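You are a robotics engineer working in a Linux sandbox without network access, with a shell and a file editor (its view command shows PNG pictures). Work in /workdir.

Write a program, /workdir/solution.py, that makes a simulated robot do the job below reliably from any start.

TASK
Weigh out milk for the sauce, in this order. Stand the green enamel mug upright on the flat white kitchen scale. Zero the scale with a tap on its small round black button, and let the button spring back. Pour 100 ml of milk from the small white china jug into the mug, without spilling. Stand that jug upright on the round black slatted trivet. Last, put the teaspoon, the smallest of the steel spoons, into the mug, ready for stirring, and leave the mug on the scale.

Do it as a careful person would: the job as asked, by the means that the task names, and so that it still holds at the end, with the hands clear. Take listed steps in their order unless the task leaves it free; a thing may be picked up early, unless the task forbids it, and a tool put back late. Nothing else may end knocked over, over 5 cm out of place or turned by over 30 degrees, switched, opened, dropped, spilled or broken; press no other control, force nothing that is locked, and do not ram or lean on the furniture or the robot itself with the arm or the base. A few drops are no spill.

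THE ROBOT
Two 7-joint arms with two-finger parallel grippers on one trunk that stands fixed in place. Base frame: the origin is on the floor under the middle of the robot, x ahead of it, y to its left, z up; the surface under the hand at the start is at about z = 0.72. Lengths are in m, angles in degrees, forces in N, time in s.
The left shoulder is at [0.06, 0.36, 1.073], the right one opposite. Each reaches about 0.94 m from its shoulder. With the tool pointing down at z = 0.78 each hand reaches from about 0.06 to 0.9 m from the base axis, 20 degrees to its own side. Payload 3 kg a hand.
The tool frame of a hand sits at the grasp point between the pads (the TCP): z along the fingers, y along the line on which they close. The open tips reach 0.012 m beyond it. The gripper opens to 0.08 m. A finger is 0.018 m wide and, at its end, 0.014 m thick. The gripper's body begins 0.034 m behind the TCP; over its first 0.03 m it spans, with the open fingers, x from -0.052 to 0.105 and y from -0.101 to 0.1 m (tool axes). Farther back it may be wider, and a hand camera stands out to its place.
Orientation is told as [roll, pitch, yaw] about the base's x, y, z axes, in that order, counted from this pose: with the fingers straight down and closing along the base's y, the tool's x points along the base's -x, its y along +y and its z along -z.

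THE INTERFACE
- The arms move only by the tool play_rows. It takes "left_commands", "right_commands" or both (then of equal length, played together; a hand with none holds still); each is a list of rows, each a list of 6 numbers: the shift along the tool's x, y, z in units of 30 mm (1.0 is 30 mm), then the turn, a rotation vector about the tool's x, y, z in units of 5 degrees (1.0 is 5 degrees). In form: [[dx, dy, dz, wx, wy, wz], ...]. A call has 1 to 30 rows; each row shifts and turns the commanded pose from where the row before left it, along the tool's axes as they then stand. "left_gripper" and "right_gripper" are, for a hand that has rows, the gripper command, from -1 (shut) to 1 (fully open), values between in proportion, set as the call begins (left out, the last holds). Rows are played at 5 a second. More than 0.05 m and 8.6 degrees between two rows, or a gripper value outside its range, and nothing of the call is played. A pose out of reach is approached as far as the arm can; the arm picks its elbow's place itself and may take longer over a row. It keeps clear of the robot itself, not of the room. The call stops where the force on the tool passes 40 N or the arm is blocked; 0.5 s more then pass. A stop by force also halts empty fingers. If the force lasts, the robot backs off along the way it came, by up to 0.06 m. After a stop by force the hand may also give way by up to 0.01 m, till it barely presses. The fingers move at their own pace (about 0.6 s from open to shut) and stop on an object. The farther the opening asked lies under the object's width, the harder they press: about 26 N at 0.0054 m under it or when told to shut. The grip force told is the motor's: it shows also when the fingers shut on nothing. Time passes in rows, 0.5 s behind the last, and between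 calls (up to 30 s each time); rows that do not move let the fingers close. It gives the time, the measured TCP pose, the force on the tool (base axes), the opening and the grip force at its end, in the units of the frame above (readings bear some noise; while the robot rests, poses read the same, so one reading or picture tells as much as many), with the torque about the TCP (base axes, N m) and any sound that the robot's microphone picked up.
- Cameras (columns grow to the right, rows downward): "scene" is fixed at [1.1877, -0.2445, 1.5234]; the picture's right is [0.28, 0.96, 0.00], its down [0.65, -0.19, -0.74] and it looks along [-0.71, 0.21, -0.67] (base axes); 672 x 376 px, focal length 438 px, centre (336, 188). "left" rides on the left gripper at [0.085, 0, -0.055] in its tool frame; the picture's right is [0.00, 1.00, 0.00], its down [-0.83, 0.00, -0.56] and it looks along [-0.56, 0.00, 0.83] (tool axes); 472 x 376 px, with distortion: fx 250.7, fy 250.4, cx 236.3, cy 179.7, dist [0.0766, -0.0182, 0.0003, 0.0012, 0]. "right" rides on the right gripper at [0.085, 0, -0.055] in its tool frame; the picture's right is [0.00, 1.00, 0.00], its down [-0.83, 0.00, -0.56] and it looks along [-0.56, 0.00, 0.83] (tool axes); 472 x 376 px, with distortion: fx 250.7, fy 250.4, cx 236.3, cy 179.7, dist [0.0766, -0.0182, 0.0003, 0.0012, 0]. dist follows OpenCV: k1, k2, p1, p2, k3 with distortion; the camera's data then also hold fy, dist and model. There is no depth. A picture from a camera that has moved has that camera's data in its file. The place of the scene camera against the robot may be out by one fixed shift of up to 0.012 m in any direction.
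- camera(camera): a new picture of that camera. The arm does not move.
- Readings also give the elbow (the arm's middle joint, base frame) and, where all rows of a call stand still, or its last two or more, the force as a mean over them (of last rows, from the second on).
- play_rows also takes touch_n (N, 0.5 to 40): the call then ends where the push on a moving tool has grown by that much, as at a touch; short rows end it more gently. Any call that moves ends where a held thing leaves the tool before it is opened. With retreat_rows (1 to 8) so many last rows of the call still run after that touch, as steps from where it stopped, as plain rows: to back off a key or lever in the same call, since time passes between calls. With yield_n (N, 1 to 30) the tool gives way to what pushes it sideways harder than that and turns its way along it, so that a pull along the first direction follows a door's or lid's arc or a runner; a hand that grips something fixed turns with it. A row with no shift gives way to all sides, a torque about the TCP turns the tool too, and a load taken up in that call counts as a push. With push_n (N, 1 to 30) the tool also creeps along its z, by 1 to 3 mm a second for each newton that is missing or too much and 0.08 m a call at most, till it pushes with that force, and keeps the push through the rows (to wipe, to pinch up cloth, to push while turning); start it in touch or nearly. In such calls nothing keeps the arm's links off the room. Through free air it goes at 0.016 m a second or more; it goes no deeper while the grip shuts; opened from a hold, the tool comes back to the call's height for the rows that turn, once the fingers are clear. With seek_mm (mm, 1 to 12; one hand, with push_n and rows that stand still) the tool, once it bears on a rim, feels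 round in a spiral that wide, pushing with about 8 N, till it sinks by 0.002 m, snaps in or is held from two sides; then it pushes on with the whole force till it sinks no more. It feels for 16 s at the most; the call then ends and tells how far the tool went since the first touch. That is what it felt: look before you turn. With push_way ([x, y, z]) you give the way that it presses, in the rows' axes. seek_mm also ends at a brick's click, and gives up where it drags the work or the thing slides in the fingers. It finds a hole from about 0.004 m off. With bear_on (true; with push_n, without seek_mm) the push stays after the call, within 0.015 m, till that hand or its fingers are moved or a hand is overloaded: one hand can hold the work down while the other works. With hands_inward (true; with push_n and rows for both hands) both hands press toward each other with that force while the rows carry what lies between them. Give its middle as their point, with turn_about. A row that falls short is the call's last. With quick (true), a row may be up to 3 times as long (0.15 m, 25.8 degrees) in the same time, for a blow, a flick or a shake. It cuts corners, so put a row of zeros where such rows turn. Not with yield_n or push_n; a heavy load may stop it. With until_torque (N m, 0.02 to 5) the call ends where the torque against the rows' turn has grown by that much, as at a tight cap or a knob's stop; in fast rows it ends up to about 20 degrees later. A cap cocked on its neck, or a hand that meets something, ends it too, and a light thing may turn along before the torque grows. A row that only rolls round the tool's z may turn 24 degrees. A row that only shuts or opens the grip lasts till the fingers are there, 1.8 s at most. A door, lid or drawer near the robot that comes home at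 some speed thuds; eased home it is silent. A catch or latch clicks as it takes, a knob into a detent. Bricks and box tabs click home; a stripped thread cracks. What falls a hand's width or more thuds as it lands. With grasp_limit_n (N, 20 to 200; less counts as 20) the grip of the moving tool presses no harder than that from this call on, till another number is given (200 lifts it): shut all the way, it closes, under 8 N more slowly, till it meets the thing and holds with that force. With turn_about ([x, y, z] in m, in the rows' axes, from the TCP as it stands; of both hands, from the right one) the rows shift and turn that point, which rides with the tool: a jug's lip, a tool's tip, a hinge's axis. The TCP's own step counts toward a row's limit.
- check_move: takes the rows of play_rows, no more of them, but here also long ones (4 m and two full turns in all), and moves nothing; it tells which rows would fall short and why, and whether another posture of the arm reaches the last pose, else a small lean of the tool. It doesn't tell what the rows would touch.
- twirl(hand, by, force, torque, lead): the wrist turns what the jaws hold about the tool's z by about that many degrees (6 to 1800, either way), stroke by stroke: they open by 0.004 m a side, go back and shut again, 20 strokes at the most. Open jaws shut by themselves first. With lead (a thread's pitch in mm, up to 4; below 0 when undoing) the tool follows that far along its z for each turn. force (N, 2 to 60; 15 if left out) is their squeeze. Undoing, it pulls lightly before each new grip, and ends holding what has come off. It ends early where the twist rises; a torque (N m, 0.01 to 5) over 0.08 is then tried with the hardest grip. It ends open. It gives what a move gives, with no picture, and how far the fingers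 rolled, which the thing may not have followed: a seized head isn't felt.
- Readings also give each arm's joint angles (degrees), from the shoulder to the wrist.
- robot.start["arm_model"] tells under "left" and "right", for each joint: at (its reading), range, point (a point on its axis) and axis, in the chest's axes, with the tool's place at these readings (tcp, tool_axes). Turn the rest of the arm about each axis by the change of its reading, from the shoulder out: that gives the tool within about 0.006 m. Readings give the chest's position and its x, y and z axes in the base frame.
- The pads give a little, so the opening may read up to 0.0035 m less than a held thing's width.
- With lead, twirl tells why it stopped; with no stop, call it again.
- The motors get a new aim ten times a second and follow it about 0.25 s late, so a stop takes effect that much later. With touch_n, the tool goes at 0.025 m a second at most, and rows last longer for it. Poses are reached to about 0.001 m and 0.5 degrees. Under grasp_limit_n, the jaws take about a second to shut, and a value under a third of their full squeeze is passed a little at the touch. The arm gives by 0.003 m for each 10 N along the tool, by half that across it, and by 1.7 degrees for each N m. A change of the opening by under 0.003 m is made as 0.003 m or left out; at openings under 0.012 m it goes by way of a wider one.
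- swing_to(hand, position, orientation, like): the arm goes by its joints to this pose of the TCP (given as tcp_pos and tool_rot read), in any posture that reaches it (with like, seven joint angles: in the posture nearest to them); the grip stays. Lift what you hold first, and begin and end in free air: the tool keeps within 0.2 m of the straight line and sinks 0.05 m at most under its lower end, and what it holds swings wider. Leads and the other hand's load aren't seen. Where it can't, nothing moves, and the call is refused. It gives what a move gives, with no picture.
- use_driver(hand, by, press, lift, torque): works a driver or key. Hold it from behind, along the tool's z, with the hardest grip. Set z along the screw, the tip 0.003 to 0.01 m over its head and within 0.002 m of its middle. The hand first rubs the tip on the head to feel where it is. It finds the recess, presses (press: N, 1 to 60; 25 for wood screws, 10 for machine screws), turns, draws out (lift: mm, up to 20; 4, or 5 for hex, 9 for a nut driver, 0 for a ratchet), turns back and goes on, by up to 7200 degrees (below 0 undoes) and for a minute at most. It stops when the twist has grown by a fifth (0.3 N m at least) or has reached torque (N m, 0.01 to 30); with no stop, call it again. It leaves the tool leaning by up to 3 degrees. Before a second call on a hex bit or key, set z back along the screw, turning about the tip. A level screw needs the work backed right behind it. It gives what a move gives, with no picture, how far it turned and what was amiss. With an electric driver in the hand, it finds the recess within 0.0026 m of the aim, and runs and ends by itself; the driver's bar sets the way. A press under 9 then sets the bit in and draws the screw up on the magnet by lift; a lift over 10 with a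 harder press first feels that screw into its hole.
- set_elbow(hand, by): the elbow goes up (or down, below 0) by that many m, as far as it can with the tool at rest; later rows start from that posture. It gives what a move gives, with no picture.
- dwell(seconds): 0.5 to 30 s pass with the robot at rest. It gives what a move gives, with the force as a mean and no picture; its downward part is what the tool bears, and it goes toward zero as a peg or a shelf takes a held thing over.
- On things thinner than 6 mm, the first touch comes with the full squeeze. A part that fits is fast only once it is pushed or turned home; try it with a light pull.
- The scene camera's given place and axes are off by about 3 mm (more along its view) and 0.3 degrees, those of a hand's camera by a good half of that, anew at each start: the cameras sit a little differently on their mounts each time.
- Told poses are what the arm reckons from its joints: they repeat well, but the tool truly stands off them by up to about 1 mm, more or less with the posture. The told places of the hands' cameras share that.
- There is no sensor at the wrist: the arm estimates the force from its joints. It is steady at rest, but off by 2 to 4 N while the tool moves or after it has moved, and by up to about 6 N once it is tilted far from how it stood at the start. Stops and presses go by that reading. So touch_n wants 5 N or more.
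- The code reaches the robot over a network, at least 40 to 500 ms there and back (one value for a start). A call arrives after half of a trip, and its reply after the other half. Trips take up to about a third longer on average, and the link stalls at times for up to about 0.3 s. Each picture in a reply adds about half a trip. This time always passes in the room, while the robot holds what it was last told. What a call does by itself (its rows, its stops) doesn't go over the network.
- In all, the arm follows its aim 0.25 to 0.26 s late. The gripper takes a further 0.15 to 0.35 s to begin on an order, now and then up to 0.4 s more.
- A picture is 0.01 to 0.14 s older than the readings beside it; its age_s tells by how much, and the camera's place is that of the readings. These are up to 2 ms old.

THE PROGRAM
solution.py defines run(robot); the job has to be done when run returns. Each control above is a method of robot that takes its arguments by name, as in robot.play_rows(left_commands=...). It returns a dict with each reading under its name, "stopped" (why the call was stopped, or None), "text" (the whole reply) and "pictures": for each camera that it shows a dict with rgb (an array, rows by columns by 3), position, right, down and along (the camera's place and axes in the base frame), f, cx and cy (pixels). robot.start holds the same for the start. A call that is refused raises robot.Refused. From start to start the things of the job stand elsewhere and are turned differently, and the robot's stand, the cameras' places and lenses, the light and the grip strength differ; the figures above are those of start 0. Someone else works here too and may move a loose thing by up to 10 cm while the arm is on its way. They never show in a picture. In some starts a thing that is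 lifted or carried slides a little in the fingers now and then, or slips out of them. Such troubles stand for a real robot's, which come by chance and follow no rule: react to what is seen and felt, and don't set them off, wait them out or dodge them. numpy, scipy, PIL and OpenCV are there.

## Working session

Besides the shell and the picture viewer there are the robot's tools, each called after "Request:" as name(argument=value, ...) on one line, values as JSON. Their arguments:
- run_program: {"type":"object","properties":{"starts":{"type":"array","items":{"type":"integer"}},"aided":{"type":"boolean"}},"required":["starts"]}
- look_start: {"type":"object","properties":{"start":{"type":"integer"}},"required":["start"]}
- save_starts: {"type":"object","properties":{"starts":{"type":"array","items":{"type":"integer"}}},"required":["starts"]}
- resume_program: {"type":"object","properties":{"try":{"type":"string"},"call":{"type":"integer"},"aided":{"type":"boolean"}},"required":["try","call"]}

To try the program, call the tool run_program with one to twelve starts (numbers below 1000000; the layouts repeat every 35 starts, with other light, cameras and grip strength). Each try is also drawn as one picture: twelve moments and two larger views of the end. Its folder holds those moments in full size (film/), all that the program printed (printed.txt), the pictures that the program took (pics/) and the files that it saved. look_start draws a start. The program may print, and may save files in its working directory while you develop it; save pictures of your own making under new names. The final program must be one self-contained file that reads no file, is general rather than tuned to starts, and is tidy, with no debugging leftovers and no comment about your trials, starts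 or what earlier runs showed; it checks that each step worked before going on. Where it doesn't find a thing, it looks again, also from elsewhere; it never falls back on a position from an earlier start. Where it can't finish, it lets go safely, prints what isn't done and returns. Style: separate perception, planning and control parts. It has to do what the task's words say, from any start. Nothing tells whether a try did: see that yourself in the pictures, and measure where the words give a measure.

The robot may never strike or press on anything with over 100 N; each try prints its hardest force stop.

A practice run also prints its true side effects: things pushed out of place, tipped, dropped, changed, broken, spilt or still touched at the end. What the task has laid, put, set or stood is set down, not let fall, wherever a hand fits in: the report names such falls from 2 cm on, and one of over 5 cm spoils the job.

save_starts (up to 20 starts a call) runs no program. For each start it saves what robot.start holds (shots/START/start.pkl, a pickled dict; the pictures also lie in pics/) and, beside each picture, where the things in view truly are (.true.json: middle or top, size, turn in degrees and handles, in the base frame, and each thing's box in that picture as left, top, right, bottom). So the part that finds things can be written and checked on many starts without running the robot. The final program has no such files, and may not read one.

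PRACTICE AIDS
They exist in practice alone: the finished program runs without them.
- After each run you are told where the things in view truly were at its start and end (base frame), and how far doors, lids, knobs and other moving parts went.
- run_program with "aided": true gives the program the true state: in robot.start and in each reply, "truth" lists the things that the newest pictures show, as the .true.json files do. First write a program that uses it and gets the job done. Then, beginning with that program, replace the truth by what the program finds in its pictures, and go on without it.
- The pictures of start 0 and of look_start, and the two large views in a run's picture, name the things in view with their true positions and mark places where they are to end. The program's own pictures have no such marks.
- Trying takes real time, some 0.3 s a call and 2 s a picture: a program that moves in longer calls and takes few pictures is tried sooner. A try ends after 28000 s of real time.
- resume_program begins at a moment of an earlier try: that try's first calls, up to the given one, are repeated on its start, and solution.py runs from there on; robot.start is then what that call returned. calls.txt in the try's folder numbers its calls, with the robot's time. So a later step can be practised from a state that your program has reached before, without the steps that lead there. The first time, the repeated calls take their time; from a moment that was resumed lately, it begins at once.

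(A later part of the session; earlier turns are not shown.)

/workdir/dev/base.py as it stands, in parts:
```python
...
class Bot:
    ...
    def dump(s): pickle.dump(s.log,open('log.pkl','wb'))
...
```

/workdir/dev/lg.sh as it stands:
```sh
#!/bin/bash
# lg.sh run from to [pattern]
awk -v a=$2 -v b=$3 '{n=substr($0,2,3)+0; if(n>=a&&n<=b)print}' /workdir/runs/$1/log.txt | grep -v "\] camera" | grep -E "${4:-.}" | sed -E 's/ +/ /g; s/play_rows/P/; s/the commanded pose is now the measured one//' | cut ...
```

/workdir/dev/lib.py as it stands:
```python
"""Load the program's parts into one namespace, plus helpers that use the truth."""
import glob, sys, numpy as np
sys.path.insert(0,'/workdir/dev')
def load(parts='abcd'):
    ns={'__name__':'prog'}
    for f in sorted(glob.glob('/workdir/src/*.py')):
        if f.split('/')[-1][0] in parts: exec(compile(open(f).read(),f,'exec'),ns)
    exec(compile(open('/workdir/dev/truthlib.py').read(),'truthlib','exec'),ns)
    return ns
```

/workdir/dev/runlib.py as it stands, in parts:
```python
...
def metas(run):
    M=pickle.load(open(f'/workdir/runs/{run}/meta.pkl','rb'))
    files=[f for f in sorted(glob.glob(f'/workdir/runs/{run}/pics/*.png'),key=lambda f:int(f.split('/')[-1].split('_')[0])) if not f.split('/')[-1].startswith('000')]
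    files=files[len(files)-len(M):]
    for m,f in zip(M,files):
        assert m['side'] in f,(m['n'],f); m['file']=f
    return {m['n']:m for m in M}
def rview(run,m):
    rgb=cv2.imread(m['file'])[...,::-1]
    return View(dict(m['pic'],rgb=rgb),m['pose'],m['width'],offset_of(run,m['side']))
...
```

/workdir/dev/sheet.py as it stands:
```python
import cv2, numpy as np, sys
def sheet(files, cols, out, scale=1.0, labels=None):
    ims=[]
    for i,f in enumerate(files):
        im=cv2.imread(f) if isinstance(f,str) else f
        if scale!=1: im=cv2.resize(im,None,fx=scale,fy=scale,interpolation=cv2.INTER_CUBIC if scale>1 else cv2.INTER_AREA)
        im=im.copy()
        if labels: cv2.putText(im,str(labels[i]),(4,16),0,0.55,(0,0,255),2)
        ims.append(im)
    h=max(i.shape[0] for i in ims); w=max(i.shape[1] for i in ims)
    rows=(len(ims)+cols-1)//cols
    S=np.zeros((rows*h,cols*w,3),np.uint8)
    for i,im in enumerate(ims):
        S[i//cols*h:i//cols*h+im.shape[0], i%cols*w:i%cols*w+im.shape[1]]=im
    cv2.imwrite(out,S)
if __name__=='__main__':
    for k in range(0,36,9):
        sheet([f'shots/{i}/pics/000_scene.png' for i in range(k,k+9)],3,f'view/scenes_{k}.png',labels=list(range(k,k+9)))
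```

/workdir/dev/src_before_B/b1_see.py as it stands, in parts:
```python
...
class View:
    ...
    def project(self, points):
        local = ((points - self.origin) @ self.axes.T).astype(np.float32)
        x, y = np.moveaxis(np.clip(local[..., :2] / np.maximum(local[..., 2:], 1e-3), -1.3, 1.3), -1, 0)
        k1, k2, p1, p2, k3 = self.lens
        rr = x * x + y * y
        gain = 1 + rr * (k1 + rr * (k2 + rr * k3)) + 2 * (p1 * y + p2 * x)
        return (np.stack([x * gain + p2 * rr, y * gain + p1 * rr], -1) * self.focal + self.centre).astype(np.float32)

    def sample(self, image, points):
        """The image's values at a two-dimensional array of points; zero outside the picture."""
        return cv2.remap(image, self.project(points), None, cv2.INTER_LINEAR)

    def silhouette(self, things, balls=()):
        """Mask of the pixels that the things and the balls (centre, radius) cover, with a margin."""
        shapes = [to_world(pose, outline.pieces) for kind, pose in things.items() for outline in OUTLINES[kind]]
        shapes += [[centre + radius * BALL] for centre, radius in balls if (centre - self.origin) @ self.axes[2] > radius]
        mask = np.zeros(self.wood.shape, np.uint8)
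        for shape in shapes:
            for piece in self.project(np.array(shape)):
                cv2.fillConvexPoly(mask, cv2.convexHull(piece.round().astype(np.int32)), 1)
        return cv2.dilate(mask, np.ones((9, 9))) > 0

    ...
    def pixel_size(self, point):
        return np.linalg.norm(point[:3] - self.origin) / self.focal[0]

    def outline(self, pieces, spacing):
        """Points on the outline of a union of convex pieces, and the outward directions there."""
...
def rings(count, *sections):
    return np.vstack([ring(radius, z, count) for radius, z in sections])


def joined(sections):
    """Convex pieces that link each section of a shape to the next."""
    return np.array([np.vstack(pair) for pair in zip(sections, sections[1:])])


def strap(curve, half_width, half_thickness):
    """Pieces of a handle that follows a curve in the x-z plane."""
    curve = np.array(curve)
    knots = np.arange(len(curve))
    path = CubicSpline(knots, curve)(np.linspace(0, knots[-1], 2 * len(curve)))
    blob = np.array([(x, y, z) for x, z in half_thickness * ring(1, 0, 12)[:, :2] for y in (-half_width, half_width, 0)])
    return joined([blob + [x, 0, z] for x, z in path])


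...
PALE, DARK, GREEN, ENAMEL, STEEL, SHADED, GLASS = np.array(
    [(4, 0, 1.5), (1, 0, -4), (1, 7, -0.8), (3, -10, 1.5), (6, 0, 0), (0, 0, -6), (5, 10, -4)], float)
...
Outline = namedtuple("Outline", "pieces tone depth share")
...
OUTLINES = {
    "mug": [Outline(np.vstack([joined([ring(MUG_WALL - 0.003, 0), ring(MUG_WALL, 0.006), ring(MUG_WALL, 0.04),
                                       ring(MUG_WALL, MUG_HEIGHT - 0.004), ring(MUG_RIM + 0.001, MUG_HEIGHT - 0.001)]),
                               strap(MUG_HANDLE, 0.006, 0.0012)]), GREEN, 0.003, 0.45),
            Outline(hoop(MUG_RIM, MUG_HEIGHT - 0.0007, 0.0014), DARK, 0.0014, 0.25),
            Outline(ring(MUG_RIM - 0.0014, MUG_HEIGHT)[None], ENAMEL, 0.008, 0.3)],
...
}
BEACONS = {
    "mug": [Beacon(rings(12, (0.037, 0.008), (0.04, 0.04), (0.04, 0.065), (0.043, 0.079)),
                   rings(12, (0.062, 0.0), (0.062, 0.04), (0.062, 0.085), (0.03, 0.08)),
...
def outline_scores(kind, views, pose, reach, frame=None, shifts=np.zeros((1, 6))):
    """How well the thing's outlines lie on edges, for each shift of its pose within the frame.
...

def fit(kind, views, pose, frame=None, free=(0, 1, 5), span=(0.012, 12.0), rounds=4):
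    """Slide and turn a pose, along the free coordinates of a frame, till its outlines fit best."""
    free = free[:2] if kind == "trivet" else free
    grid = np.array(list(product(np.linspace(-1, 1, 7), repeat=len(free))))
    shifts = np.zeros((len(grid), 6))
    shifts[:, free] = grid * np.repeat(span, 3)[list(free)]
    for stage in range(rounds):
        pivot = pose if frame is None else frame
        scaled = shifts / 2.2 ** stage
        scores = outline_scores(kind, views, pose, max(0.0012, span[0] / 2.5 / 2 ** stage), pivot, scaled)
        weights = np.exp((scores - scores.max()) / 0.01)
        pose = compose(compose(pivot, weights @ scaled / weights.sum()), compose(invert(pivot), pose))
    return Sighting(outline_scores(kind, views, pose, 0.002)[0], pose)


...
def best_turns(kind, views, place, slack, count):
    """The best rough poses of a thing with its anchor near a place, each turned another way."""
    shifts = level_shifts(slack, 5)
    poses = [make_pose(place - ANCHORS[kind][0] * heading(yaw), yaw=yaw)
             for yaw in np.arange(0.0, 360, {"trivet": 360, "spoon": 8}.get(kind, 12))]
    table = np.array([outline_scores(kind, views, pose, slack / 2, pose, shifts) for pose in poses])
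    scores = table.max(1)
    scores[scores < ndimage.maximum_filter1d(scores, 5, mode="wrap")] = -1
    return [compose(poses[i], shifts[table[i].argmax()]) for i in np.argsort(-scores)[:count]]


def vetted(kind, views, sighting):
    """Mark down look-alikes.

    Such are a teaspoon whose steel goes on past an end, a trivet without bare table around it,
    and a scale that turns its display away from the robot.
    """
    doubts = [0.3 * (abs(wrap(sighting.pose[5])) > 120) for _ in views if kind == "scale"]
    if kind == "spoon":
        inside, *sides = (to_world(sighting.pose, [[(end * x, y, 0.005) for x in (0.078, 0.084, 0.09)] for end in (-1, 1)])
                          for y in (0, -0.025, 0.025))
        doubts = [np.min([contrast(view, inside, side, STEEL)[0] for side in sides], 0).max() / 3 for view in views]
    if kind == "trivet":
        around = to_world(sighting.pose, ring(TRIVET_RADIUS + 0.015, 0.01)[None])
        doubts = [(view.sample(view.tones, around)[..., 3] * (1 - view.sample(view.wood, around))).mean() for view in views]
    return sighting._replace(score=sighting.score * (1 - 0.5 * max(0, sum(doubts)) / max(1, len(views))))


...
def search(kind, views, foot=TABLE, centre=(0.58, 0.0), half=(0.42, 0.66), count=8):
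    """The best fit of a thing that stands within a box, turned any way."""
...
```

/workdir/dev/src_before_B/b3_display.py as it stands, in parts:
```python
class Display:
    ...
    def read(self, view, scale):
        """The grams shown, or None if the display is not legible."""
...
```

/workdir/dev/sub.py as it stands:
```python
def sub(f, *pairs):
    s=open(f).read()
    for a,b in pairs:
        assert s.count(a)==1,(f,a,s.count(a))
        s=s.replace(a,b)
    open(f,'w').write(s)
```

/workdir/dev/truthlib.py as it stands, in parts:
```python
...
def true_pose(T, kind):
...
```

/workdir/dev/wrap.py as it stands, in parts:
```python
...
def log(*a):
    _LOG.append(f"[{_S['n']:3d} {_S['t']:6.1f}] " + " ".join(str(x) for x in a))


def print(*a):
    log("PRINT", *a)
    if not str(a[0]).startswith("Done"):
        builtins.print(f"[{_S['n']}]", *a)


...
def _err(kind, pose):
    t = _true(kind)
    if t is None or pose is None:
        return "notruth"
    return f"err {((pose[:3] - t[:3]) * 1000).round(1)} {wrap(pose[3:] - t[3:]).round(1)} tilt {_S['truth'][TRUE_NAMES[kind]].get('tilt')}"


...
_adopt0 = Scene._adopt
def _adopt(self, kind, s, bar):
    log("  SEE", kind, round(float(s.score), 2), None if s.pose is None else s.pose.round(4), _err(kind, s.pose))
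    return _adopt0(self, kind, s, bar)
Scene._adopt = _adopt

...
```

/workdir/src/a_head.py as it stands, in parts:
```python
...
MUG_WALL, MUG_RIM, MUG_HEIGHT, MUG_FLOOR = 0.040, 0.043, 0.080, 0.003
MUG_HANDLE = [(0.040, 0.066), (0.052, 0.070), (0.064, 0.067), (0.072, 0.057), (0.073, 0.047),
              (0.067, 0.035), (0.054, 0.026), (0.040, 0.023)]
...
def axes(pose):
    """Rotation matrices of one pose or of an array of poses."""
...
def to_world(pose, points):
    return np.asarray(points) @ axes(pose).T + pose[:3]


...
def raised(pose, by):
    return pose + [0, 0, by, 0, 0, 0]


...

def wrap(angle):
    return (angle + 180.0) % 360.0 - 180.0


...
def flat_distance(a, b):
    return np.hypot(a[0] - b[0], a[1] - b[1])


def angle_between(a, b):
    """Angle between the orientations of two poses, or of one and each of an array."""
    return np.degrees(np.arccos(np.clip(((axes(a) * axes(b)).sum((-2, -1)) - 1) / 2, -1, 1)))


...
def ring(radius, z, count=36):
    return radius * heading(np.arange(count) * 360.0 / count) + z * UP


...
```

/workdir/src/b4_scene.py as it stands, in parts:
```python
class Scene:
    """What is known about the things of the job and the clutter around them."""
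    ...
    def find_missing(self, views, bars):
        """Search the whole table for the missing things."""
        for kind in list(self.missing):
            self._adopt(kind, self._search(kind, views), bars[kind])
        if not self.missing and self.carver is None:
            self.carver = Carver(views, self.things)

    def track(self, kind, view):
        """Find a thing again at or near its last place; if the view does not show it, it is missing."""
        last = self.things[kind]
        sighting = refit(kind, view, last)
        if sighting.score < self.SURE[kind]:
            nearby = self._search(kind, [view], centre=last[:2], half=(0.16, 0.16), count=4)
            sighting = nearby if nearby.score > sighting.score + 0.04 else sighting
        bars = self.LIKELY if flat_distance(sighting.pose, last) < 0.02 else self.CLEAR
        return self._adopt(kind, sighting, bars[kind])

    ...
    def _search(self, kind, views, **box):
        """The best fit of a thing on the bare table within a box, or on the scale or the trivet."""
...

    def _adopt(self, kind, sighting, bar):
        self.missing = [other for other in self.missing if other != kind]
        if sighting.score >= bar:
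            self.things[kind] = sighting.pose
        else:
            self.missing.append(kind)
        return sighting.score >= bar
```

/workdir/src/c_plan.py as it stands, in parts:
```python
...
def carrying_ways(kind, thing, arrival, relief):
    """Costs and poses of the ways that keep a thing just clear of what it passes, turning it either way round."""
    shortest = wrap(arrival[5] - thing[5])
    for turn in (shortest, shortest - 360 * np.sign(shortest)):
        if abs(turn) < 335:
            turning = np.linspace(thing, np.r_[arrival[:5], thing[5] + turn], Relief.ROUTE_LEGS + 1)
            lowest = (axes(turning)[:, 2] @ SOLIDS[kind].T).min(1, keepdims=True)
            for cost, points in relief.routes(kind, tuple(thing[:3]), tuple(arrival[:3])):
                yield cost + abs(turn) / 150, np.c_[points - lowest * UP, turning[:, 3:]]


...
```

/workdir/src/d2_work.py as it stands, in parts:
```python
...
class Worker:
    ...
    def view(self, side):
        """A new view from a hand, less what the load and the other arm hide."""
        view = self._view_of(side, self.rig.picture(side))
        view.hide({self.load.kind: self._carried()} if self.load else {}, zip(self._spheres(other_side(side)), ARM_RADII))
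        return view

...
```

View /workdir/view/a.png

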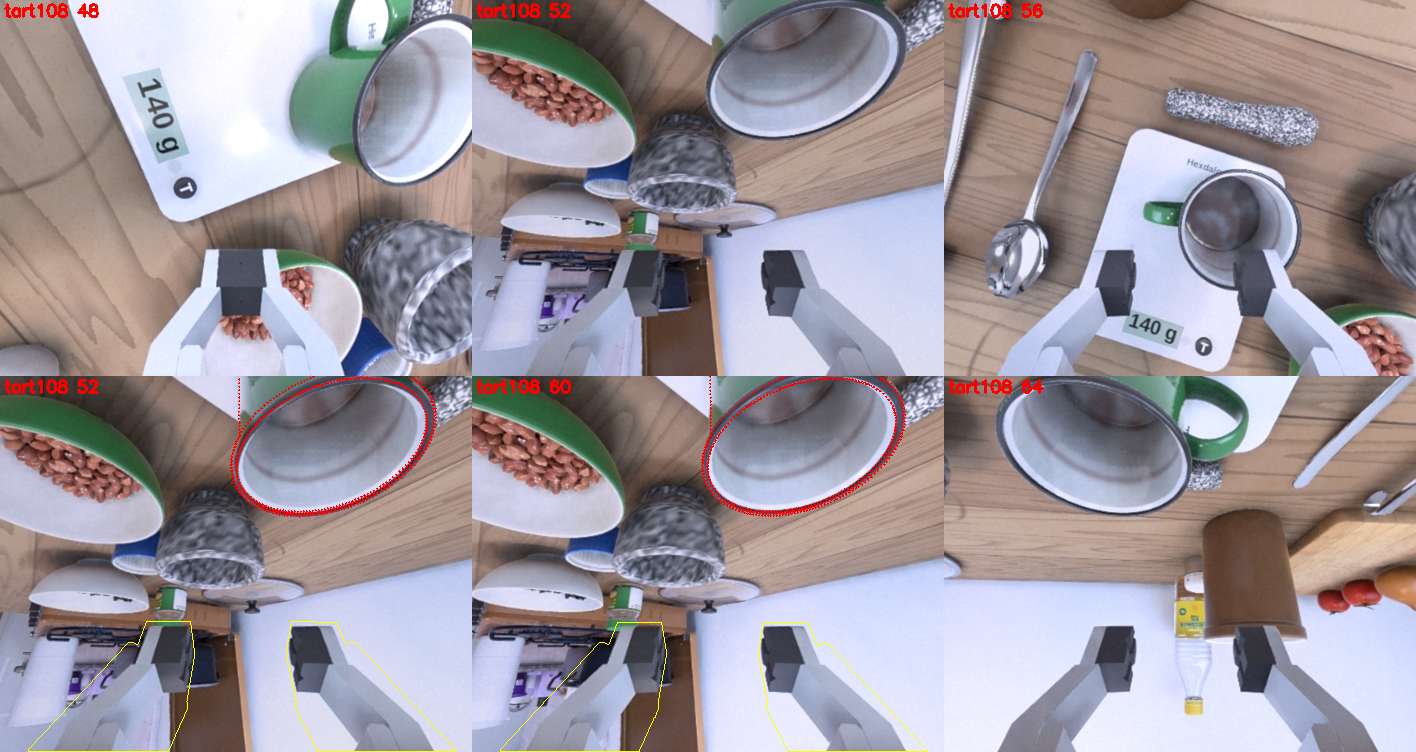

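```bash
cd /workdir/dev; python runlib.py 3 026_start120:48,56 026_start125:51,56,58 026_start107:117
```

```text
(no output)
```

View /workdir/view/a.png

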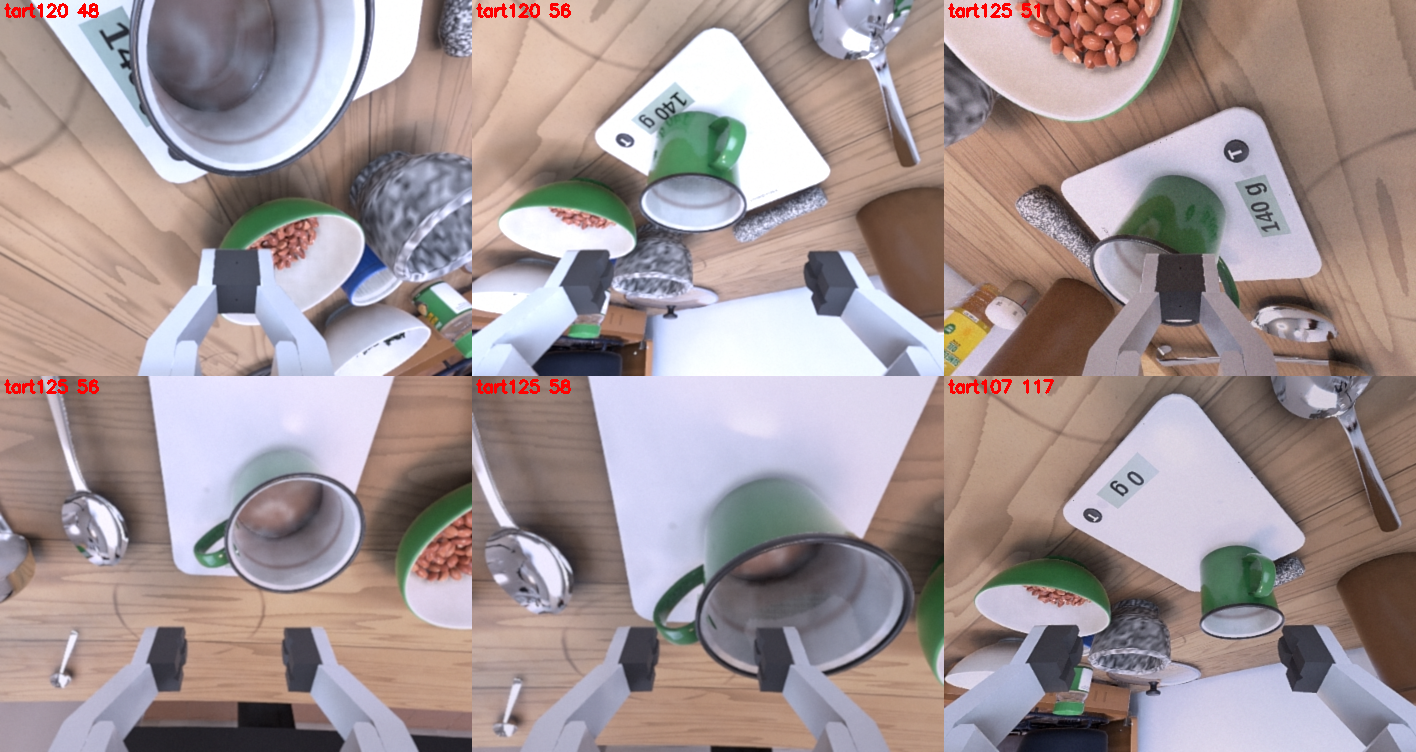

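```bash
cd /workdir/dev; cat lib.py truthlib.py | head -70; cat > t_mugset.py <<'EOF'
from runlib import *
out=[]
for d in sorted(sum([glob.glob(f'/workdir/runs/{p}*') for p in ('014','017','024','026')],[])):
    run=d.split('/')[-1]
    try: M=metas(run); L=open(d+'/log.txt').read()
    except Exception as e: print(run,e); continue
    seen={int(m[1]):m for m in re.finditer(r'\[ *(\d+) +[\d.]+\] +SEE mug ([\d.]+) \[([^\]]*)\]',L)}
    first=min(seen)
    for n,m in M.items():
        t=m['truth'].get('enamel mug')
        if n in seen and n>first and t and t.get('tilt',0)<1:
            out.append((run,n,true_pose(m['truth'],'mug'),np.array(seen[n][3].split(),float),float(seen[n][2]),m['things'].get('mug')))
pickle.dump(out,open('/tmp/mugset.pkl','wb')); print(len(out))
e=np.array([abs(wrap(o[3][5]-o[2][5])) for o in out]); print((e>10).sum(),(e>20).sum(),(e>40).sum())
EOF
python t_mugset.py
```

```text
"""Load the program's parts into one namespace, plus helpers that use the truth."""
import glob, sys, numpy as np
sys.path.insert(0,'/workdir/dev')
def load(parts='abcd'):
    ns={'__name__':'prog'}
    for f in sorted(glob.glob('/workdir/src/*.py')):
        if f.split('/')[-1][0] in parts: exec(compile(open(f).read(),f,'exec'),ns)
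    exec(compile(open('/workdir/dev/truthlib.py').read(),'truthlib','exec'),ns)
    return ns

TRUE_NAMES = {"mug": "enamel mug", "jug": "milk jug", "spoon": "teaspoon", "scale": "kitchen scale", "trivet": "trivet"}


CLUSTER = {"kitchen scale": (-0.018, 0, 0.17, 0.22, -90, 0.738), "ladle": (0.017, 0.255, 0.309, 0.082, 180, 0.807),
           "groundnut bowl": (-0.068, -0.195, 0.15, 0.148, 180, 0.788), "mortar": (0.082, -0.22, 0.13, 0.127, 180, 0.81),
           "serving spoon": (0.017, 0.155, 0.268, 0.057, 180, 0.742), "salt dish": (0.042, -0.365, 0.09, 0.088, 180, 0.766),
           "pestle": (0.132, -0.015, 0.15, 0.04, 90, 0.759), "utensil crock": (0.257, 0.125, 0.11, 0.11, 0, 0.88),
           "bowl of boiled managu": (0.0, -0.55, 0.2, 0.2, 0, 0.8)}


def completed(T):
    T = dict(T)
    pan = T["kitchen scale pan"]["top"]
    for name, (dx, dy, a, b, yaw, top) in CLUSTER.items():
        T.setdefault(name, {"centre": [pan[0] + dx, pan[1] + dy, 0], "size": [a, b], "yaw": yaw, "foot_top_z": [TABLE, top]})
    return T


def true_pose(T, kind):
    t = T.get(TRUE_NAMES[kind])
    if t is None:
        return None
    yaw = t["yaw"]
    if kind == "trivet":
        c = t.get("centre", t.get("top"))
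        return make_pose((c[0], c[1], TABLE))
    c, foot = np.array(t["centre"], float), t["foot_top_z"][0]
    if kind == "mug":
        c = c - 0.016 * heading(yaw)
    if kind == "jug":
        c, yaw = c - 0.0175 * heading(yaw), yaw + 180
    if kind == "scale":
        yaw += 90
    return make_pose((c[0], c[1], foot), yaw=wrap(yaw))


def true_relief(T):
    relief = Relief(np.full(Relief.SHAPE, TABLE), np.zeros(Relief.SHAPE, bool))
    P = relief.places
    for name, t in T.items():
        if "foot_top_z" not in t or name in ("enamel mug", "milk jug", "teaspoon") or t["foot_top_z"][0] > 0.76:
            continue
        local = (P - [*t["centre"][:2], 0]) @ axes(make_pose((0, 0, 0), yaw=t["yaw"]))
        a, b = t["size"][0] / 2, t["size"][1] / 2
        top = t["foot_top_z"][1]
        if abs(a - b) < 0.006:
            inside = np.hypot(local[..., 0], local[..., 1]) < a
        else:
            inside = (np.abs(local[..., 0]) < a) & (np.abs(local[..., 1]) < b)
        if name == "ladle":
            inside &= (local[..., 0] > a - 0.08) | (np.abs(local[..., 1]) < 0.012)
        relief.heights[inside] = np.maximum(relief.heights[inside], top)
    pan = T["kitchen scale"]["centre"]
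    relief.clear[:] = (relief.heights <= TABLE) & (P[..., 0] > pan[0] - 0.42) & (P[..., 1] < pan[1] + 0.52)
    return relief


def view_of(pic, state, side):
    hand = np.r_[state[side + "_tcp_pos"], state[side + "_tool_rot"]]
    return View(pic, hand, state[side + "_gripper_width"], camera_offset(pic, hand, pic))
654
28 26 24
```

```bash
cd /workdir/dev; cat > t_handle.py <<'EOF'
from runlib import *
import functools, time
S=pickle.load(open('/tmp/mugset.pkl','rb'))
getM=functools.cache(metas)
YAWS=np.arange(0.0,360,3)
HANDLE_LINE=np.insert(CubicSpline(np.arange(8),MUG_HANDLE)(np.linspace(0.6,6.4,16)),1,0,axis=1)
BODY=OUTLINES['mug'][0].pieces[:4]
def handle_evidence(view,place,K=0.02,G=0.15,B=0.4):
    points=HANDLE_LINE@axes(np.c_[np.zeros((len(YAWS),5)),YAWS]).transpose(0,2,1)+place[:3]
    span=2*int(K/2/view.pixel_size(place+[0,0,.05,0,0,0]))+1
    green=cv2.morphologyEx(cv2.GaussianBlur(view.tones[...,1],(0,0),0.7),cv2.MORPH_TOPHAT,cv2.getStructuringElement(cv2.MORPH_ELLIPSE,(span,span)))
    green=cv2.dilate(green,np.ones((3,3)))
    shown=view.tones[...,3].copy()
    cv2.fillConvexPoly(shown,cv2.convexHull(view.project(rings(24,(MUG_WALL+0.003,0),(MUG_RIM+0.002,MUG_HEIGHT))+place[:3]).round().astype(np.int32)),0)
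    return ((np.minimum(view.sample(green,points)/G,1)-B)*(view.sample(shown,points)>0.99)).mean(1)
if __name__=='__main__':
    R=[]
    for i,(run,n,t,p,sc,last) in enumerate(S):
        v=rview(run,getM(run)[n])
        pl=p if flat_distance(p,t)<0.005 else t
        R.append([handle_evidence(v,pl,*a) for a in ((0.02,0.15,0.4),(0.02,0.25,0.4),(0.02,0.25,0.5),(0.026,0.3,0.5))])
    pickle.dump(np.array(R),open('/tmp/ev.pkl','wb'))
EOF
export OMP_NUM_THREADS=1; time python t_handle.py; cat > t_handle2.py <<'EOF'
from t_handle import *
R=pickle.load(open('/tmp/ev.pkl','rb')); T=np.array([s[2][5] for s in S])
for k in range(R.shape[1]):
  for W in (0.1,0.2):
    E=R[:,k]; o=[]
    for off in (0,15,120):
        d=wrap(YAWS-T[:,None]-off); y=YAWS[(E+W*np.exp(-(d/25)**2)).argmax(1)]; e=np.abs(wrap(y-T))
        o.append([(e>a).sum() for a in (8,15,30)])
        if off==0 and k==2 and W==0.1: print([(S[i][0][-7:],S[i][1],int(e[i])) for i in np.flatnonzero(e>15)])
    print(k,W,np.array(o).tolist())
EOF
python t_handle2.py
```

```text
0 0.1 [[1, 1, 0], [107, 43, 0], [104, 99, 96]]
0 0.2 [[1, 1, 0], [115, 43, 0], [116, 111, 109]]
1 0.1 [[1, 0, 0], [111, 43, 0], [117, 115, 112]]
1 0.2 [[0, 0, 0], [115, 44, 0], [121, 119, 116]]
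[('start60', 35, 130), ('start91', 17, 128)]
2 0.1 [[3, 2, 2], [121, 48, 4], [127, 125, 123]]
2 0.2 [[1, 0, 0], [119, 45, 0], [131, 129, 127]]
3 0.1 [[1, 0, 0], [118, 45, 0], [119, 118, 116]]
3 0.2 [[1, 0, 0], [119, 45, 0], [127, 126, 124]]
real	0m46.667s
user	0m45.087s
sys	0m1.248s
```

```bash
cd /workdir; cat > /tmp/p3.py <<'EOF'
import sys; sys.path.insert(0,'/workdir/dev')
from sub import sub
sub('/workdir/src/b1_see.py',
 ('''        shapes = [to_world(pose, outline.pieces) for kind, pose in things.items() for outline in OUTLINES[kind]]
''','''        shapes = [to_world(pose, pieces) for kind, pose in things.items() for pieces in SHAPES[kind]]
'''),
 ('''def strap(curve, half_width, half_thickness):
    """Pieces of a handle that follows a curve in the x-z plane."""
    curve = np.array(curve)
    knots = np.arange(len(curve))
    path = CubicSpline(knots, curve)(np.linspace(0, knots[-1], 2 * len(curve)))
    blob = np.array([(x, y, z) for x, z in half_thickness * ring(1, 0, 12)[:, :2] for y in (-half_width, half_width, 0)])
    return joined([blob + [x, 0, z] for x, z in path])
''','''def smoothed(curve):
    """Points along a smooth line through the points of a curve in the x-z plane."""
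    knots = np.arange(len(curve))
    return np.insert(CubicSpline(knots, curve)(np.linspace(0, knots[-1], 2 * len(curve))), 1, 0, axis=1)


def strap(curve, half_width, half_thickness):
    """Pieces of a handle that follows such a curve."""
    blob = np.array([(x, y, z) for x, z in half_thickness * ring(1, 0, 12)[:, :2] for y in (-half_width, half_width, 0)])
    return joined([blob + point for point in smoothed(curve)])
'''),
 ('''    "mug": [Outline(np.vstack([joined([ring(MUG_WALL - 0.003, 0), ring(MUG_WALL, 0.006), ring(MUG_WALL, 0.04),
                                       ring(MUG_WALL, MUG_HEIGHT - 0.004), ring(MUG_RIM + 0.001, MUG_HEIGHT - 0.001)]),
                               strap(MUG_HANDLE, 0.006, 0.0012)]), GREEN, 0.003, 0.45),
''','''    "mug": [Outline(joined([ring(MUG_WALL - 0.003, 0), ring(MUG_WALL, 0.006), ring(MUG_WALL, 0.04),
                            ring(MUG_WALL, MUG_HEIGHT - 0.004), ring(MUG_RIM + 0.001, MUG_HEIGHT - 0.001)]),
                    GREEN, 0.003, 0.45),
'''),
 ('''BEACONS = {
''','''ROUND = ("mug", "trivet")  # their outlines are the same at any turn
SHAPES = {kind: [outline.pieces for outline in outlines] for kind, outlines in OUTLINES.items()}
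SHAPES["mug"].append(strap(MUG_HANDLE, 0.006, 0.0012))
BEACONS = {
'''),
 ('''def fit(kind, views, pose, frame=None, free=(0, 1, 5), span=(0.012, 12.0), rounds=4):''',
  '''def fit(kind, views, pose, frame=None, free=None, span=(0.012, 12.0), rounds=4):'''),
 ('''    free = free[:2] if kind == "trivet" else free
''','''    free = free or ((0, 1) if kind in ROUND else (0, 1, 5))
'''),
 ('''np.arange(0.0, 360, {"trivet": 360, "spoon": 8}.get(kind, 12))]''','''np.arange(0.0, 360, 360 if kind in ROUND else 8 if kind == "spoon" else 12)]'''),
 ('''def vetted(kind, views, sighting):
''','''def with_handle(views, mug, last=None):
    """The mug's pose, turned to where a thin green line shows beside it; as it last was if none does."""
    turns = np.linspace(at_yaw(mug, -180), at_yaw(mug, 180), 120, endpoint=False)
    lines = smoothed(MUG_HANDLE)[1:-1] @ axes(turns).transpose(0, 2, 1) + mug[:3]
    body = to_world(mug, rings(24, (MUG_WALL + 0.003, 0), (MUG_RIM + 0.002, MUG_HEIGHT)))
    scores = np.zeros(len(turns)) if last is None else 0.1 * np.exp(-(angle_between(last, turns) / 25) ** 2)
    for view in views:
        disc = cv2.getStructuringElement(cv2.MORPH_ELLIPSE, [2 * int(0.01 / view.pixel_size(raised(mug, 0.05))) + 1] * 2)
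        thin = cv2.morphologyEx(cv2.GaussianBlur(view.tones[..., 1], (0, 0), 0.7), cv2.MORPH_TOPHAT, disc)
        shown = cv2.fillConvexPoly(view.tones[..., 3].copy(), cv2.convexHull(view.project(body).astype(np.int32)), 0)
        green = np.minimum(view.sample(cv2.dilate(thin, np.ones((3, 3))), lines) / 0.15, 1)
        scores += ((green - 0.4) * (view.sample(shown, lines) > 0.99)).mean(1)
    return turns[ndimage.uniform_filter1d(scores, 3, mode="wrap").argmax()]


def vetted(kind, views, sighting):
'''))
sub('/workdir/src/a_head.py',
 ('''def wrap(angle):''','''def at_yaw(pose, yaw):
    return np.r_[pose[:5], yaw]


def wrap(angle):'''))
sub('/workdir/src/c_plan.py',
 ('''np.r_[arrival[:5], thing[5] + turn]''','''at_yaw(arrival, thing[5] + turn)'''))
sub('/workdir/src/b4_scene.py',
 ('''            self._adopt(kind, self._search(kind, views), bars[kind])''','''            self._adopt(kind, views, self._search(kind, views), bars[kind])'''),
 ('''        return self._adopt(kind, sighting, bars[kind])''','''        return self._adopt(kind, [view], sighting, bars[kind])'''),
 ('''    def _adopt(self, kind, sighting, bar):''','''    def _adopt(self, kind, views, sighting, bar):'''),
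 ('''            self.things[kind] = sighting.pose
''','''            self.things[kind] = with_handle(views, sighting.pose, self.things.get(kind)) if kind == "mug" else sighting.pose
'''))
sub('/workdir/dev/wrap.py',
 ('''def _adopt(self, kind, s, bar):
    log("  SEE", kind, round(float(s.score), 2), None if s.pose is None else s.pose.round(4), _err(kind, s.pose))
    return _adopt0(self, kind, s, bar)
''','''def _adopt(self, kind, views, s, bar):
    ok = _adopt0(self, kind, views, s, bar)
    pose = self.things[kind] if ok else s.pose
    log("  SEE", kind, round(float(s.score), 2), pose.round(4), _err(kind, pose))
    return ok
'''))
EOF
python /tmp/p3.py; cd dev; cat > t_mugtrack.py <<'EOF'
from runlib import *
import functools, time
S=pickle.load(open('/tmp/mugset.pkl','rb')); getM=functools.cache(metas); part=int(sys.argv[1]); R=[]
for run,n,t,p,sc,last in S[part::2]:
    M=getM(run); m=M[n]; v=rview(run,m); sce=Scene(); sce.missing=[]; sce.things.update(m['things'])
    sce.things['mug']=at_yaw(last,t[5])
    ok=sce.track('mug',v); q=sce.things['mug']; s=outline_scores('mug',[v],q,0.002)[0]
    R.append((run,n,ok,sc,s,flat_distance(p,t),flat_distance(q,t),abs(q[2]-t[2]),abs(wrap(q[5]-t[5])),flat_distance(last,t)))
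pickle.dump(R,open(f'/tmp/mt{part}.pkl','wb'))
EOF
export OMP_NUM_THREADS=1; time (python t_mugtrack.py 0 & python t_mugtrack.py 1; wait); cat > /tmp/r.py <<'EOF'
import pickle,numpy as np
np.set_printoptions(precision=4,suppress=True,linewidth=200)
R=sum([pickle.load(open(f'/tmp/mt{i}.pkl','rb')) for i in (0,1)],[])
A=np.array([r[2:] for r in R],float)
print(np.percentile(A,[0,1,5,50,95,99,100],axis=0))
for r in R:
    if not r[2] or r[6]>0.006 or r[8]>15 or r[4]<0.42: print(r[:2],np.array(r[2:],float))
EOF
python /tmp/r.py
```

```text
[[ 0.      0.15    0.011   0.0001  0.0001  0.      0.      0.0001]
 [ 0.      0.27    0.2296  0.0002  0.0002  0.      0.      0.0002]
 [ 1.      0.4865  0.4161  0.0005  0.0006  0.      0.      0.0005]
 [ 1.      0.64    0.5827  0.002   0.002   0.      2.      0.0019]
 [ 1.      0.74    0.6826  0.0041  0.0039  0.      6.      0.0046]
 [ 1.      0.78    0.7316  0.0052  0.0049  0.      8.      0.0719]
 [ 1.      0.82    0.7689  0.177   0.0925  0.     29.      0.0957]]
('014_start38', 41) [1.     0.39   0.3932 0.0019 0.0021 0.     0.     0.0023]
('014_start43', 117) [0.     0.27   0.0296 0.0009 0.0034 0.     0.     0.0034]
('014_start50', 17) [0.     0.33   0.011  0.0012 0.0925 0.     0.     0.0925]
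('014_start52', 40) [1.     0.52   0.4121 0.0012 0.0014 0.     3.     0.0009]
('014_start52', 222) [1.     0.53   0.4143 0.0013 0.0016 0.     3.     0.0008]
('014_start55', 39) [1.     0.51   0.3959 0.0016 0.0016 0.     1.     0.002 ]
('014_start55', 50) [1.     0.53   0.4167 0.0017 0.0016 0.     4.     0.0016]
('014_start60', 83) [0.     0.2    0.2026 0.0025 0.0019 0.     0.     0.0019]
('014_start62', 52) [0.     0.34   0.322  0.001  0.0008 0.     0.     0.0008]
('017_start84', 33) [1.     0.51   0.3837 0.0018 0.0014 0.     1.     0.0011]
('017_start86', 34) [1.     0.57   0.4188 0.0014 0.001  0.     2.     0.002 ]
('024_start89', 44) [1.     0.57   0.4067 0.002  0.0016 0.     2.     0.0035]
('026_start106', 26) [ 1.      0.64    0.6309  0.001   0.0007  0.     29.      0.0006]
('026_start120', 32) [0.     0.41   0.0115 0.0005 0.0068 0.     0.     0.0068]
('026_start120', 64) [1.     0.43   0.3886 0.0005 0.0003 0.     4.     0.0003]
('026_start130', 49) [0.     0.36   0.0447 0.0035 0.0272 0.     0.     0.0272]
('014_start37', 44) [0.     0.23   0.2587 0.0014 0.0013 0.     0.     0.0013]
('014_start40', 55) [0.     0.31   0.2599 0.0034 0.0013 0.     0.     0.0013]
('014_start41', 71) [0.     0.27   0.25   0.0028 0.0017 0.     0.     0.0017]
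('014_start43', 17) [1.     0.52   0.5176 0.0066 0.0061 0.     8.     0.0672]
('014_start43', 68) [1.     0.52   0.4075 0.002  0.002  0.     0.     0.0009]
('014_start50', 64) [0.     0.34   0.361  0.0009 0.0001 0.     0.     0.0001]
('014_start52', 52) [1.     0.53   0.413  0.0012 0.0014 0.     3.     0.0011]
('014_start52', 61) [1.     0.4    0.4038 0.0005 0.0003 0.     0.     0.0006]
('014_start52', 73) [1.     0.52   0.4118 0.0015 0.0016 0.     3.     0.001 ]
('014_start52', 81) [1.     0.53   0.4161 0.0013 0.0015 0.     3.     0.0009]
('014_start52', 188) [1.     0.52   0.4162 0.0012 0.0014 0.     3.     0.0011]
('014_start52', 253) [1.     0.53   0.4199 0.0011 0.0013 0.     3.     0.0011]
('014_start55', 43) [0.     0.28   0.2066 0.0017 0.0016 0.     0.     0.0016]
('014_start55', 51) [1.     0.49   0.3773 0.0016 0.0016 0.     4.     0.0017]
('014_start55', 225) [1.     0.5    0.3633 0.0014 0.0013 0.     3.     0.0105]
('014_start58', 53) [1.     0.4    0.404  0.0027 0.0015 0.     1.     0.0019]
('014_start60', 70) [1.     0.49   0.4015 0.0016 0.0018 0.     0.     0.0024]
('014_start62', 40) [1.     0.5    0.3627 0.001  0.0014 0.     1.     0.002 ]
('014_start62', 48) [0.     0.47   0.344  0.0007 0.0018 0.     0.     0.0018]
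('014_start62', 64) [1.     0.52   0.392  0.0006 0.0011 0.     1.     0.0018]
('014_start62', 223) [1.     0.54   0.4191 0.0009 0.0013 0.     1.     0.0017]
('014_start68', 44) [0.     0.21   0.258  0.0054 0.002  0.     0.     0.002 ]
('024_start98', 53) [0.     0.33   0.1177 0.0029 0.0283 0.     0.     0.0283]
('026_start130', 60) [1.     0.53   0.3965 0.0008 0.0007 0.     2.     0.0003]
real	1m23.001s
user	2m40.116s
sys	0m3.466s
```

```bash
cd /workdir; cat > /tmp/p4.py <<'EOF'
import sys; sys.path.insert(0,'/workdir/dev')
from sub import sub
sub('/workdir/src/b1_see.py',
 ('''        shapes = [to_world(pose, pieces) for kind, pose in things.items() for pieces in SHAPES[kind]]
''','''        shapes = [to_world(pose, outline.pieces) for kind, pose in things.items() for outline in OUTLINES[kind]]
'''),
 ('''    "mug": [Outline(joined([ring(MUG_WALL - 0.003, 0), ring(MUG_WALL, 0.006), ring(MUG_WALL, 0.04),
                            ring(MUG_WALL, MUG_HEIGHT - 0.004), ring(MUG_RIM + 0.001, MUG_HEIGHT - 0.001)]),
                    GREEN, 0.003, 0.45),
''','''    "mug": [Outline(np.vstack([joined([ring(MUG_WALL - 0.003, 0), ring(MUG_WALL, 0.006), ring(MUG_WALL, 0.04),
                                       ring(MUG_WALL, MUG_HEIGHT - 0.004), ring(MUG_RIM + 0.001, MUG_HEIGHT - 0.001)]),
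                               strap(MUG_HANDLE, 0.006, 0.0012)]), GREEN, 0.003, 0.45),
'''),
 ('''ROUND = ("mug", "trivet")  # their outlines are the same at any turn
SHAPES = {kind: [outline.pieces for outline in outlines] for kind, outlines in OUTLINES.items()}
SHAPES["mug"].append(strap(MUG_HANDLE, 0.006, 0.0012))
''',''),
 ('''def fit(kind, views, pose, frame=None, free=None, span=(0.012, 12.0), rounds=4):''','''def fit(kind, views, pose, frame=None, free=(0, 1, 5), span=(0.012, 12.0), rounds=4):'''),
 ('''    free = free or ((0, 1) if kind in ROUND else (0, 1, 5))
''','''    free = free[:2] if kind == "trivet" else free
'''),
 ('''np.arange(0.0, 360, 360 if kind in ROUND else 8 if kind == "spoon" else 12)]''','''np.arange(0.0, 360, {"trivet": 360, "spoon": 8}.get(kind, 12))]'''))
EOF
python /tmp/p4.py; cd dev; W=200 ./lg.sh 026_start106 14 30 "SEE|PRINT|HOLD"; W=200 ./lg.sh 026_start130 40 64 "SEE|PRINT|HOLD|INPL"; python runlib.py 3 026_start106:26 026_start120:32,64 026_start130:49,60 024_start98:53
```

```text
[ 16 55.4] SEE mug 0.52 [ 0.3038 0.1207 0.72 0. -0. -170.0538] err [ 0.1 -0.4 0. ] [ 0. 0. -1.1] tilt 0
[ 18 58.3] SEE mug 0.74 [ 0.3342 0.0304 0.72 0. -0. -169.6879] err [-0.5 0.4 0. ] [ 0. 0. -0.7] tilt 0
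[ 18 58.3] PRINT Trying again: the mug is not where it was.
[ 24 76.8] SEE mug 0.67 [ 0.3346 0.0295 0.72 0. -0. -168.4546] err [-0.1 -0.6 0. ] [0. 0. 0.5] tilt 0
[ 26 79.7] SEE mug 0.64 [ 0.3357 0.0299 0.72 0. -0. -162.0987] err [ 1. -0.2 0. ] [0. 0. 6.9] tilt 0
[ 29 85.7] HOLD mug 0.49 [-0.0349 0.0175 0.0698 -0. -1.8637 60. ] err [-1.9 -0.6 -5.8] [-1.5 0.6 7. ] tilt 0
[ 40 102.2] SEE scale 0.82 [ 0.6251 0.194 0.72 0. -0. -0.0879] err [ 0.1 -1. 0. ] [ 0. 0. -0.1] tilt 0
[ 40 102.2] SEE mug 0.74 [ 0.6323 0.195 0.738 0. -0. 115.5344] err [-4.2 -0.9 0. ] [ 0. 0. -2.5] tilt 0
[ 40 102.2] PRINT Done: stand the mug on the scale
[ 44 109.4] SEE scale 0.67 [ 0.6276 0.1941 0.72 0. -0. 0.005 ] err [ 2.6 -0.9 0. ] [0. 0. 0.] tilt 0
[ 44 109.4] SEE mug 0.73 [ 0.6316 0.1953 0.738 0. -0. 114.9642] err [-4.9 -0.6 0. ] [ 0. 0. -3.] tilt 0
[ 49 122.7] SEE scale 0.92 [ 0.6242 0.1951 0.72 0. -0. 0.1148] err [-0.8 0.1 0. ] [0. 0. 0.1] tilt 0
[ 49 122.7] INPLACE mug False [0.25 0.53 0.18] err [20.1 18.4 0. ] [ 0. 0. -3.] tilt 0
[ 49 122.7] SEE mug 0.36 [ 0.608 0.1766 0.738 0. -0. -10.289 ] err [-3.5 -0.3 0. ] [ 0. 0. -128.3] tilt 0
[ 49 122.7] PRINT Trying again: the mug is not in view.
[ 54 138.7] SEE mug 0.57 [ 0.6108 0.1773 0.738 0. -0. 118.1879] err [-0.7 0.5 0. ] [0. 0. 0.2] tilt 0
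[ 58 152.6] SEE mug 0.61 [ 0.6113 0.1771 0.738 0. -0. 119.783 ] err [-0.2 0.2 0. ] [0. 0. 1.8] tilt 0
[ 60 155.5] SEE mug 0.53 [ 0.612 0.1775 0.738 0. -0. 120.992 ] err [0.5 0.6 0. ] [0. 0. 3.] tilt 0
[ 63 161.3] HOLD mug 0.35 [ -0.0332 -0.0206 0.0672 0. -0.1731 120. ] err [-2.3 -0.7 -2.6] [-0. -0.1 2. ] tilt 0
```

View /workdir/view/a.png

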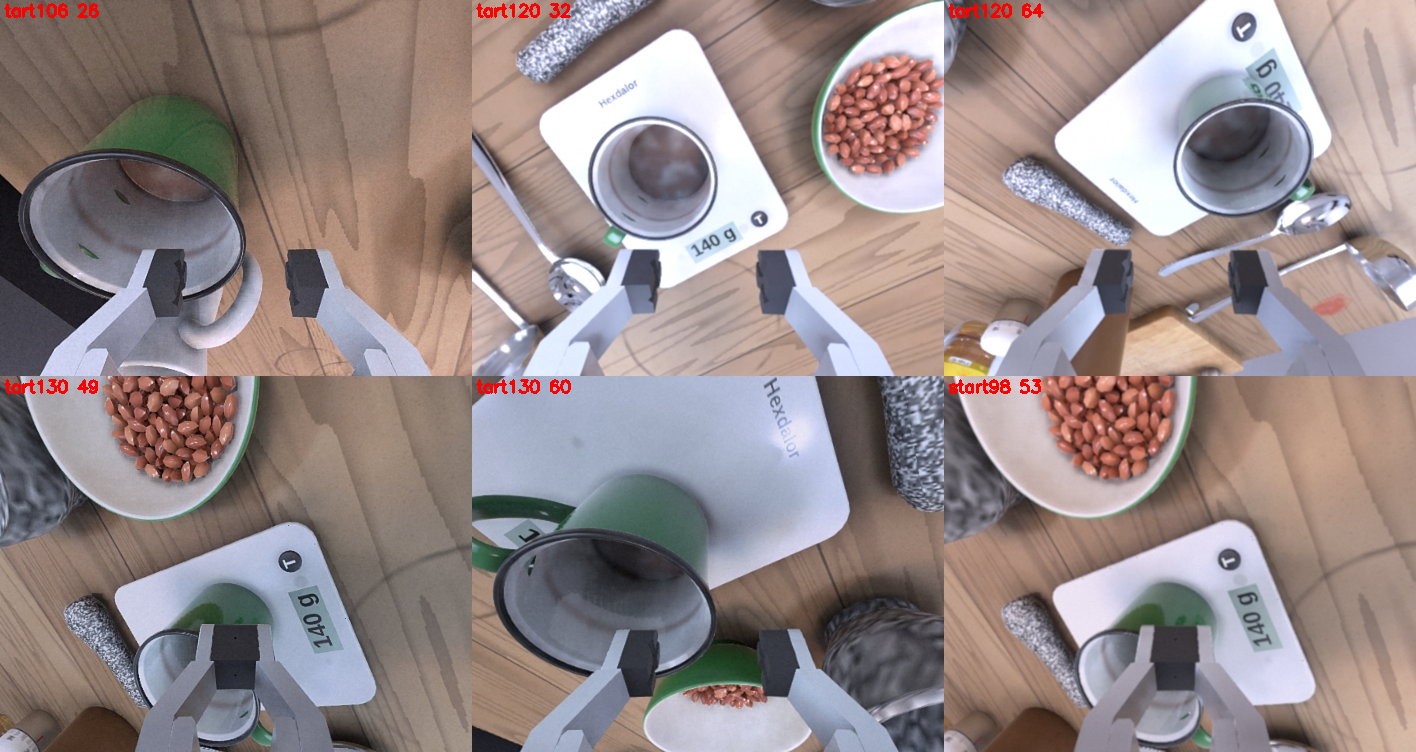

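```bash
cd /workdir/dev; cat > t_mugsurvey.py <<'EOF'
from runlib import *
for d in sorted(sum([glob.glob(f'/workdir/runs/{p}*') for p in ('014','017','024','026')],[]))[int(sys.argv[1])::2]:
    run=d.split('/')[-1]; M=metas(run); L=open(d+'/log.txt').read()
    m=re.search(r'\[ *(\d+) +[\d.]+\] +SEE mug ([\d.]+) \[([^\]]*)\] err \[[^\]]*\] \[([^\]]*)\]',L)
    n=int(m[1]); p=np.array(m[3].split(),float); t=p[5]-float(m[4].split()[2])
    vs=[rview(run,M[k]) for k in M if k<=n]
    print(f'{wrap(with_handle(vs,p)[5]-t):.0f}({p[5]-t:.0f})',end=' ')
print()
EOF
export OMP_NUM_THREADS=1; (python t_mugsurvey.py 0 & python t_mugsurvey.py 1; wait); (python t_mugtrack.py 0 & python t_mugtrack.py 1; wait); sed -i 's/r\[4\]<0.42/False/' /tmp/r.py; python /tmp/r.py | grep -v 014_
```

```text
-0(-0) 0(-2) -5(-3) 2(0) -0(-0) 1(1) -1(-0) 0(2) -2(-0) -1(-0) 63(-165) -3(-2) 0(1) -3(-1) 2(2) 1(0) -1(-0) -0(1) -1(-0) -0(-0) -0(-1) -2(-0) 2(0) -0(0) 
1(2) 0(-1) -0(-0) 0(-2) 2(1) 1(2) 1(-1) 2(2) -0(1) -0(-1) 2(1) 2(2) 1(-0) -1(-1) -2(-0) 2(1) -1(1) -52(116) 1(-1) 1(1) -0(-1) -0(-1) 0(-1) 1(0) 
[[ 0.      0.15    0.0274  0.0001  0.0001  0.      0.      0.0001]
 [ 0.      0.27    0.2088  0.0002  0.0002  0.      0.      0.0002]
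 [ 1.      0.4865  0.4838  0.0005  0.0005  0.      0.      0.0005]
 [ 1.      0.64    0.6279  0.002   0.0019  0.      2.      0.0019]
 [ 1.      0.74    0.7315  0.0041  0.0039  0.      6.      0.0046]
 [ 1.      0.78    0.7747  0.0052  0.0049  0.      8.      0.0719]
 [ 1.      0.82    0.8181  0.177   0.0925  0.     29.      0.0957]]
('026_start106', 26) [ 1.      0.64    0.6357  0.001   0.0008  0.     29.      0.0006]
('026_start130', 49) [0.     0.36   0.0362 0.0035 0.0272 0.     0.     0.0272]
('024_start98', 53) [0.     0.33   0.0893 0.0029 0.0283 0.     0.     0.0283]
```

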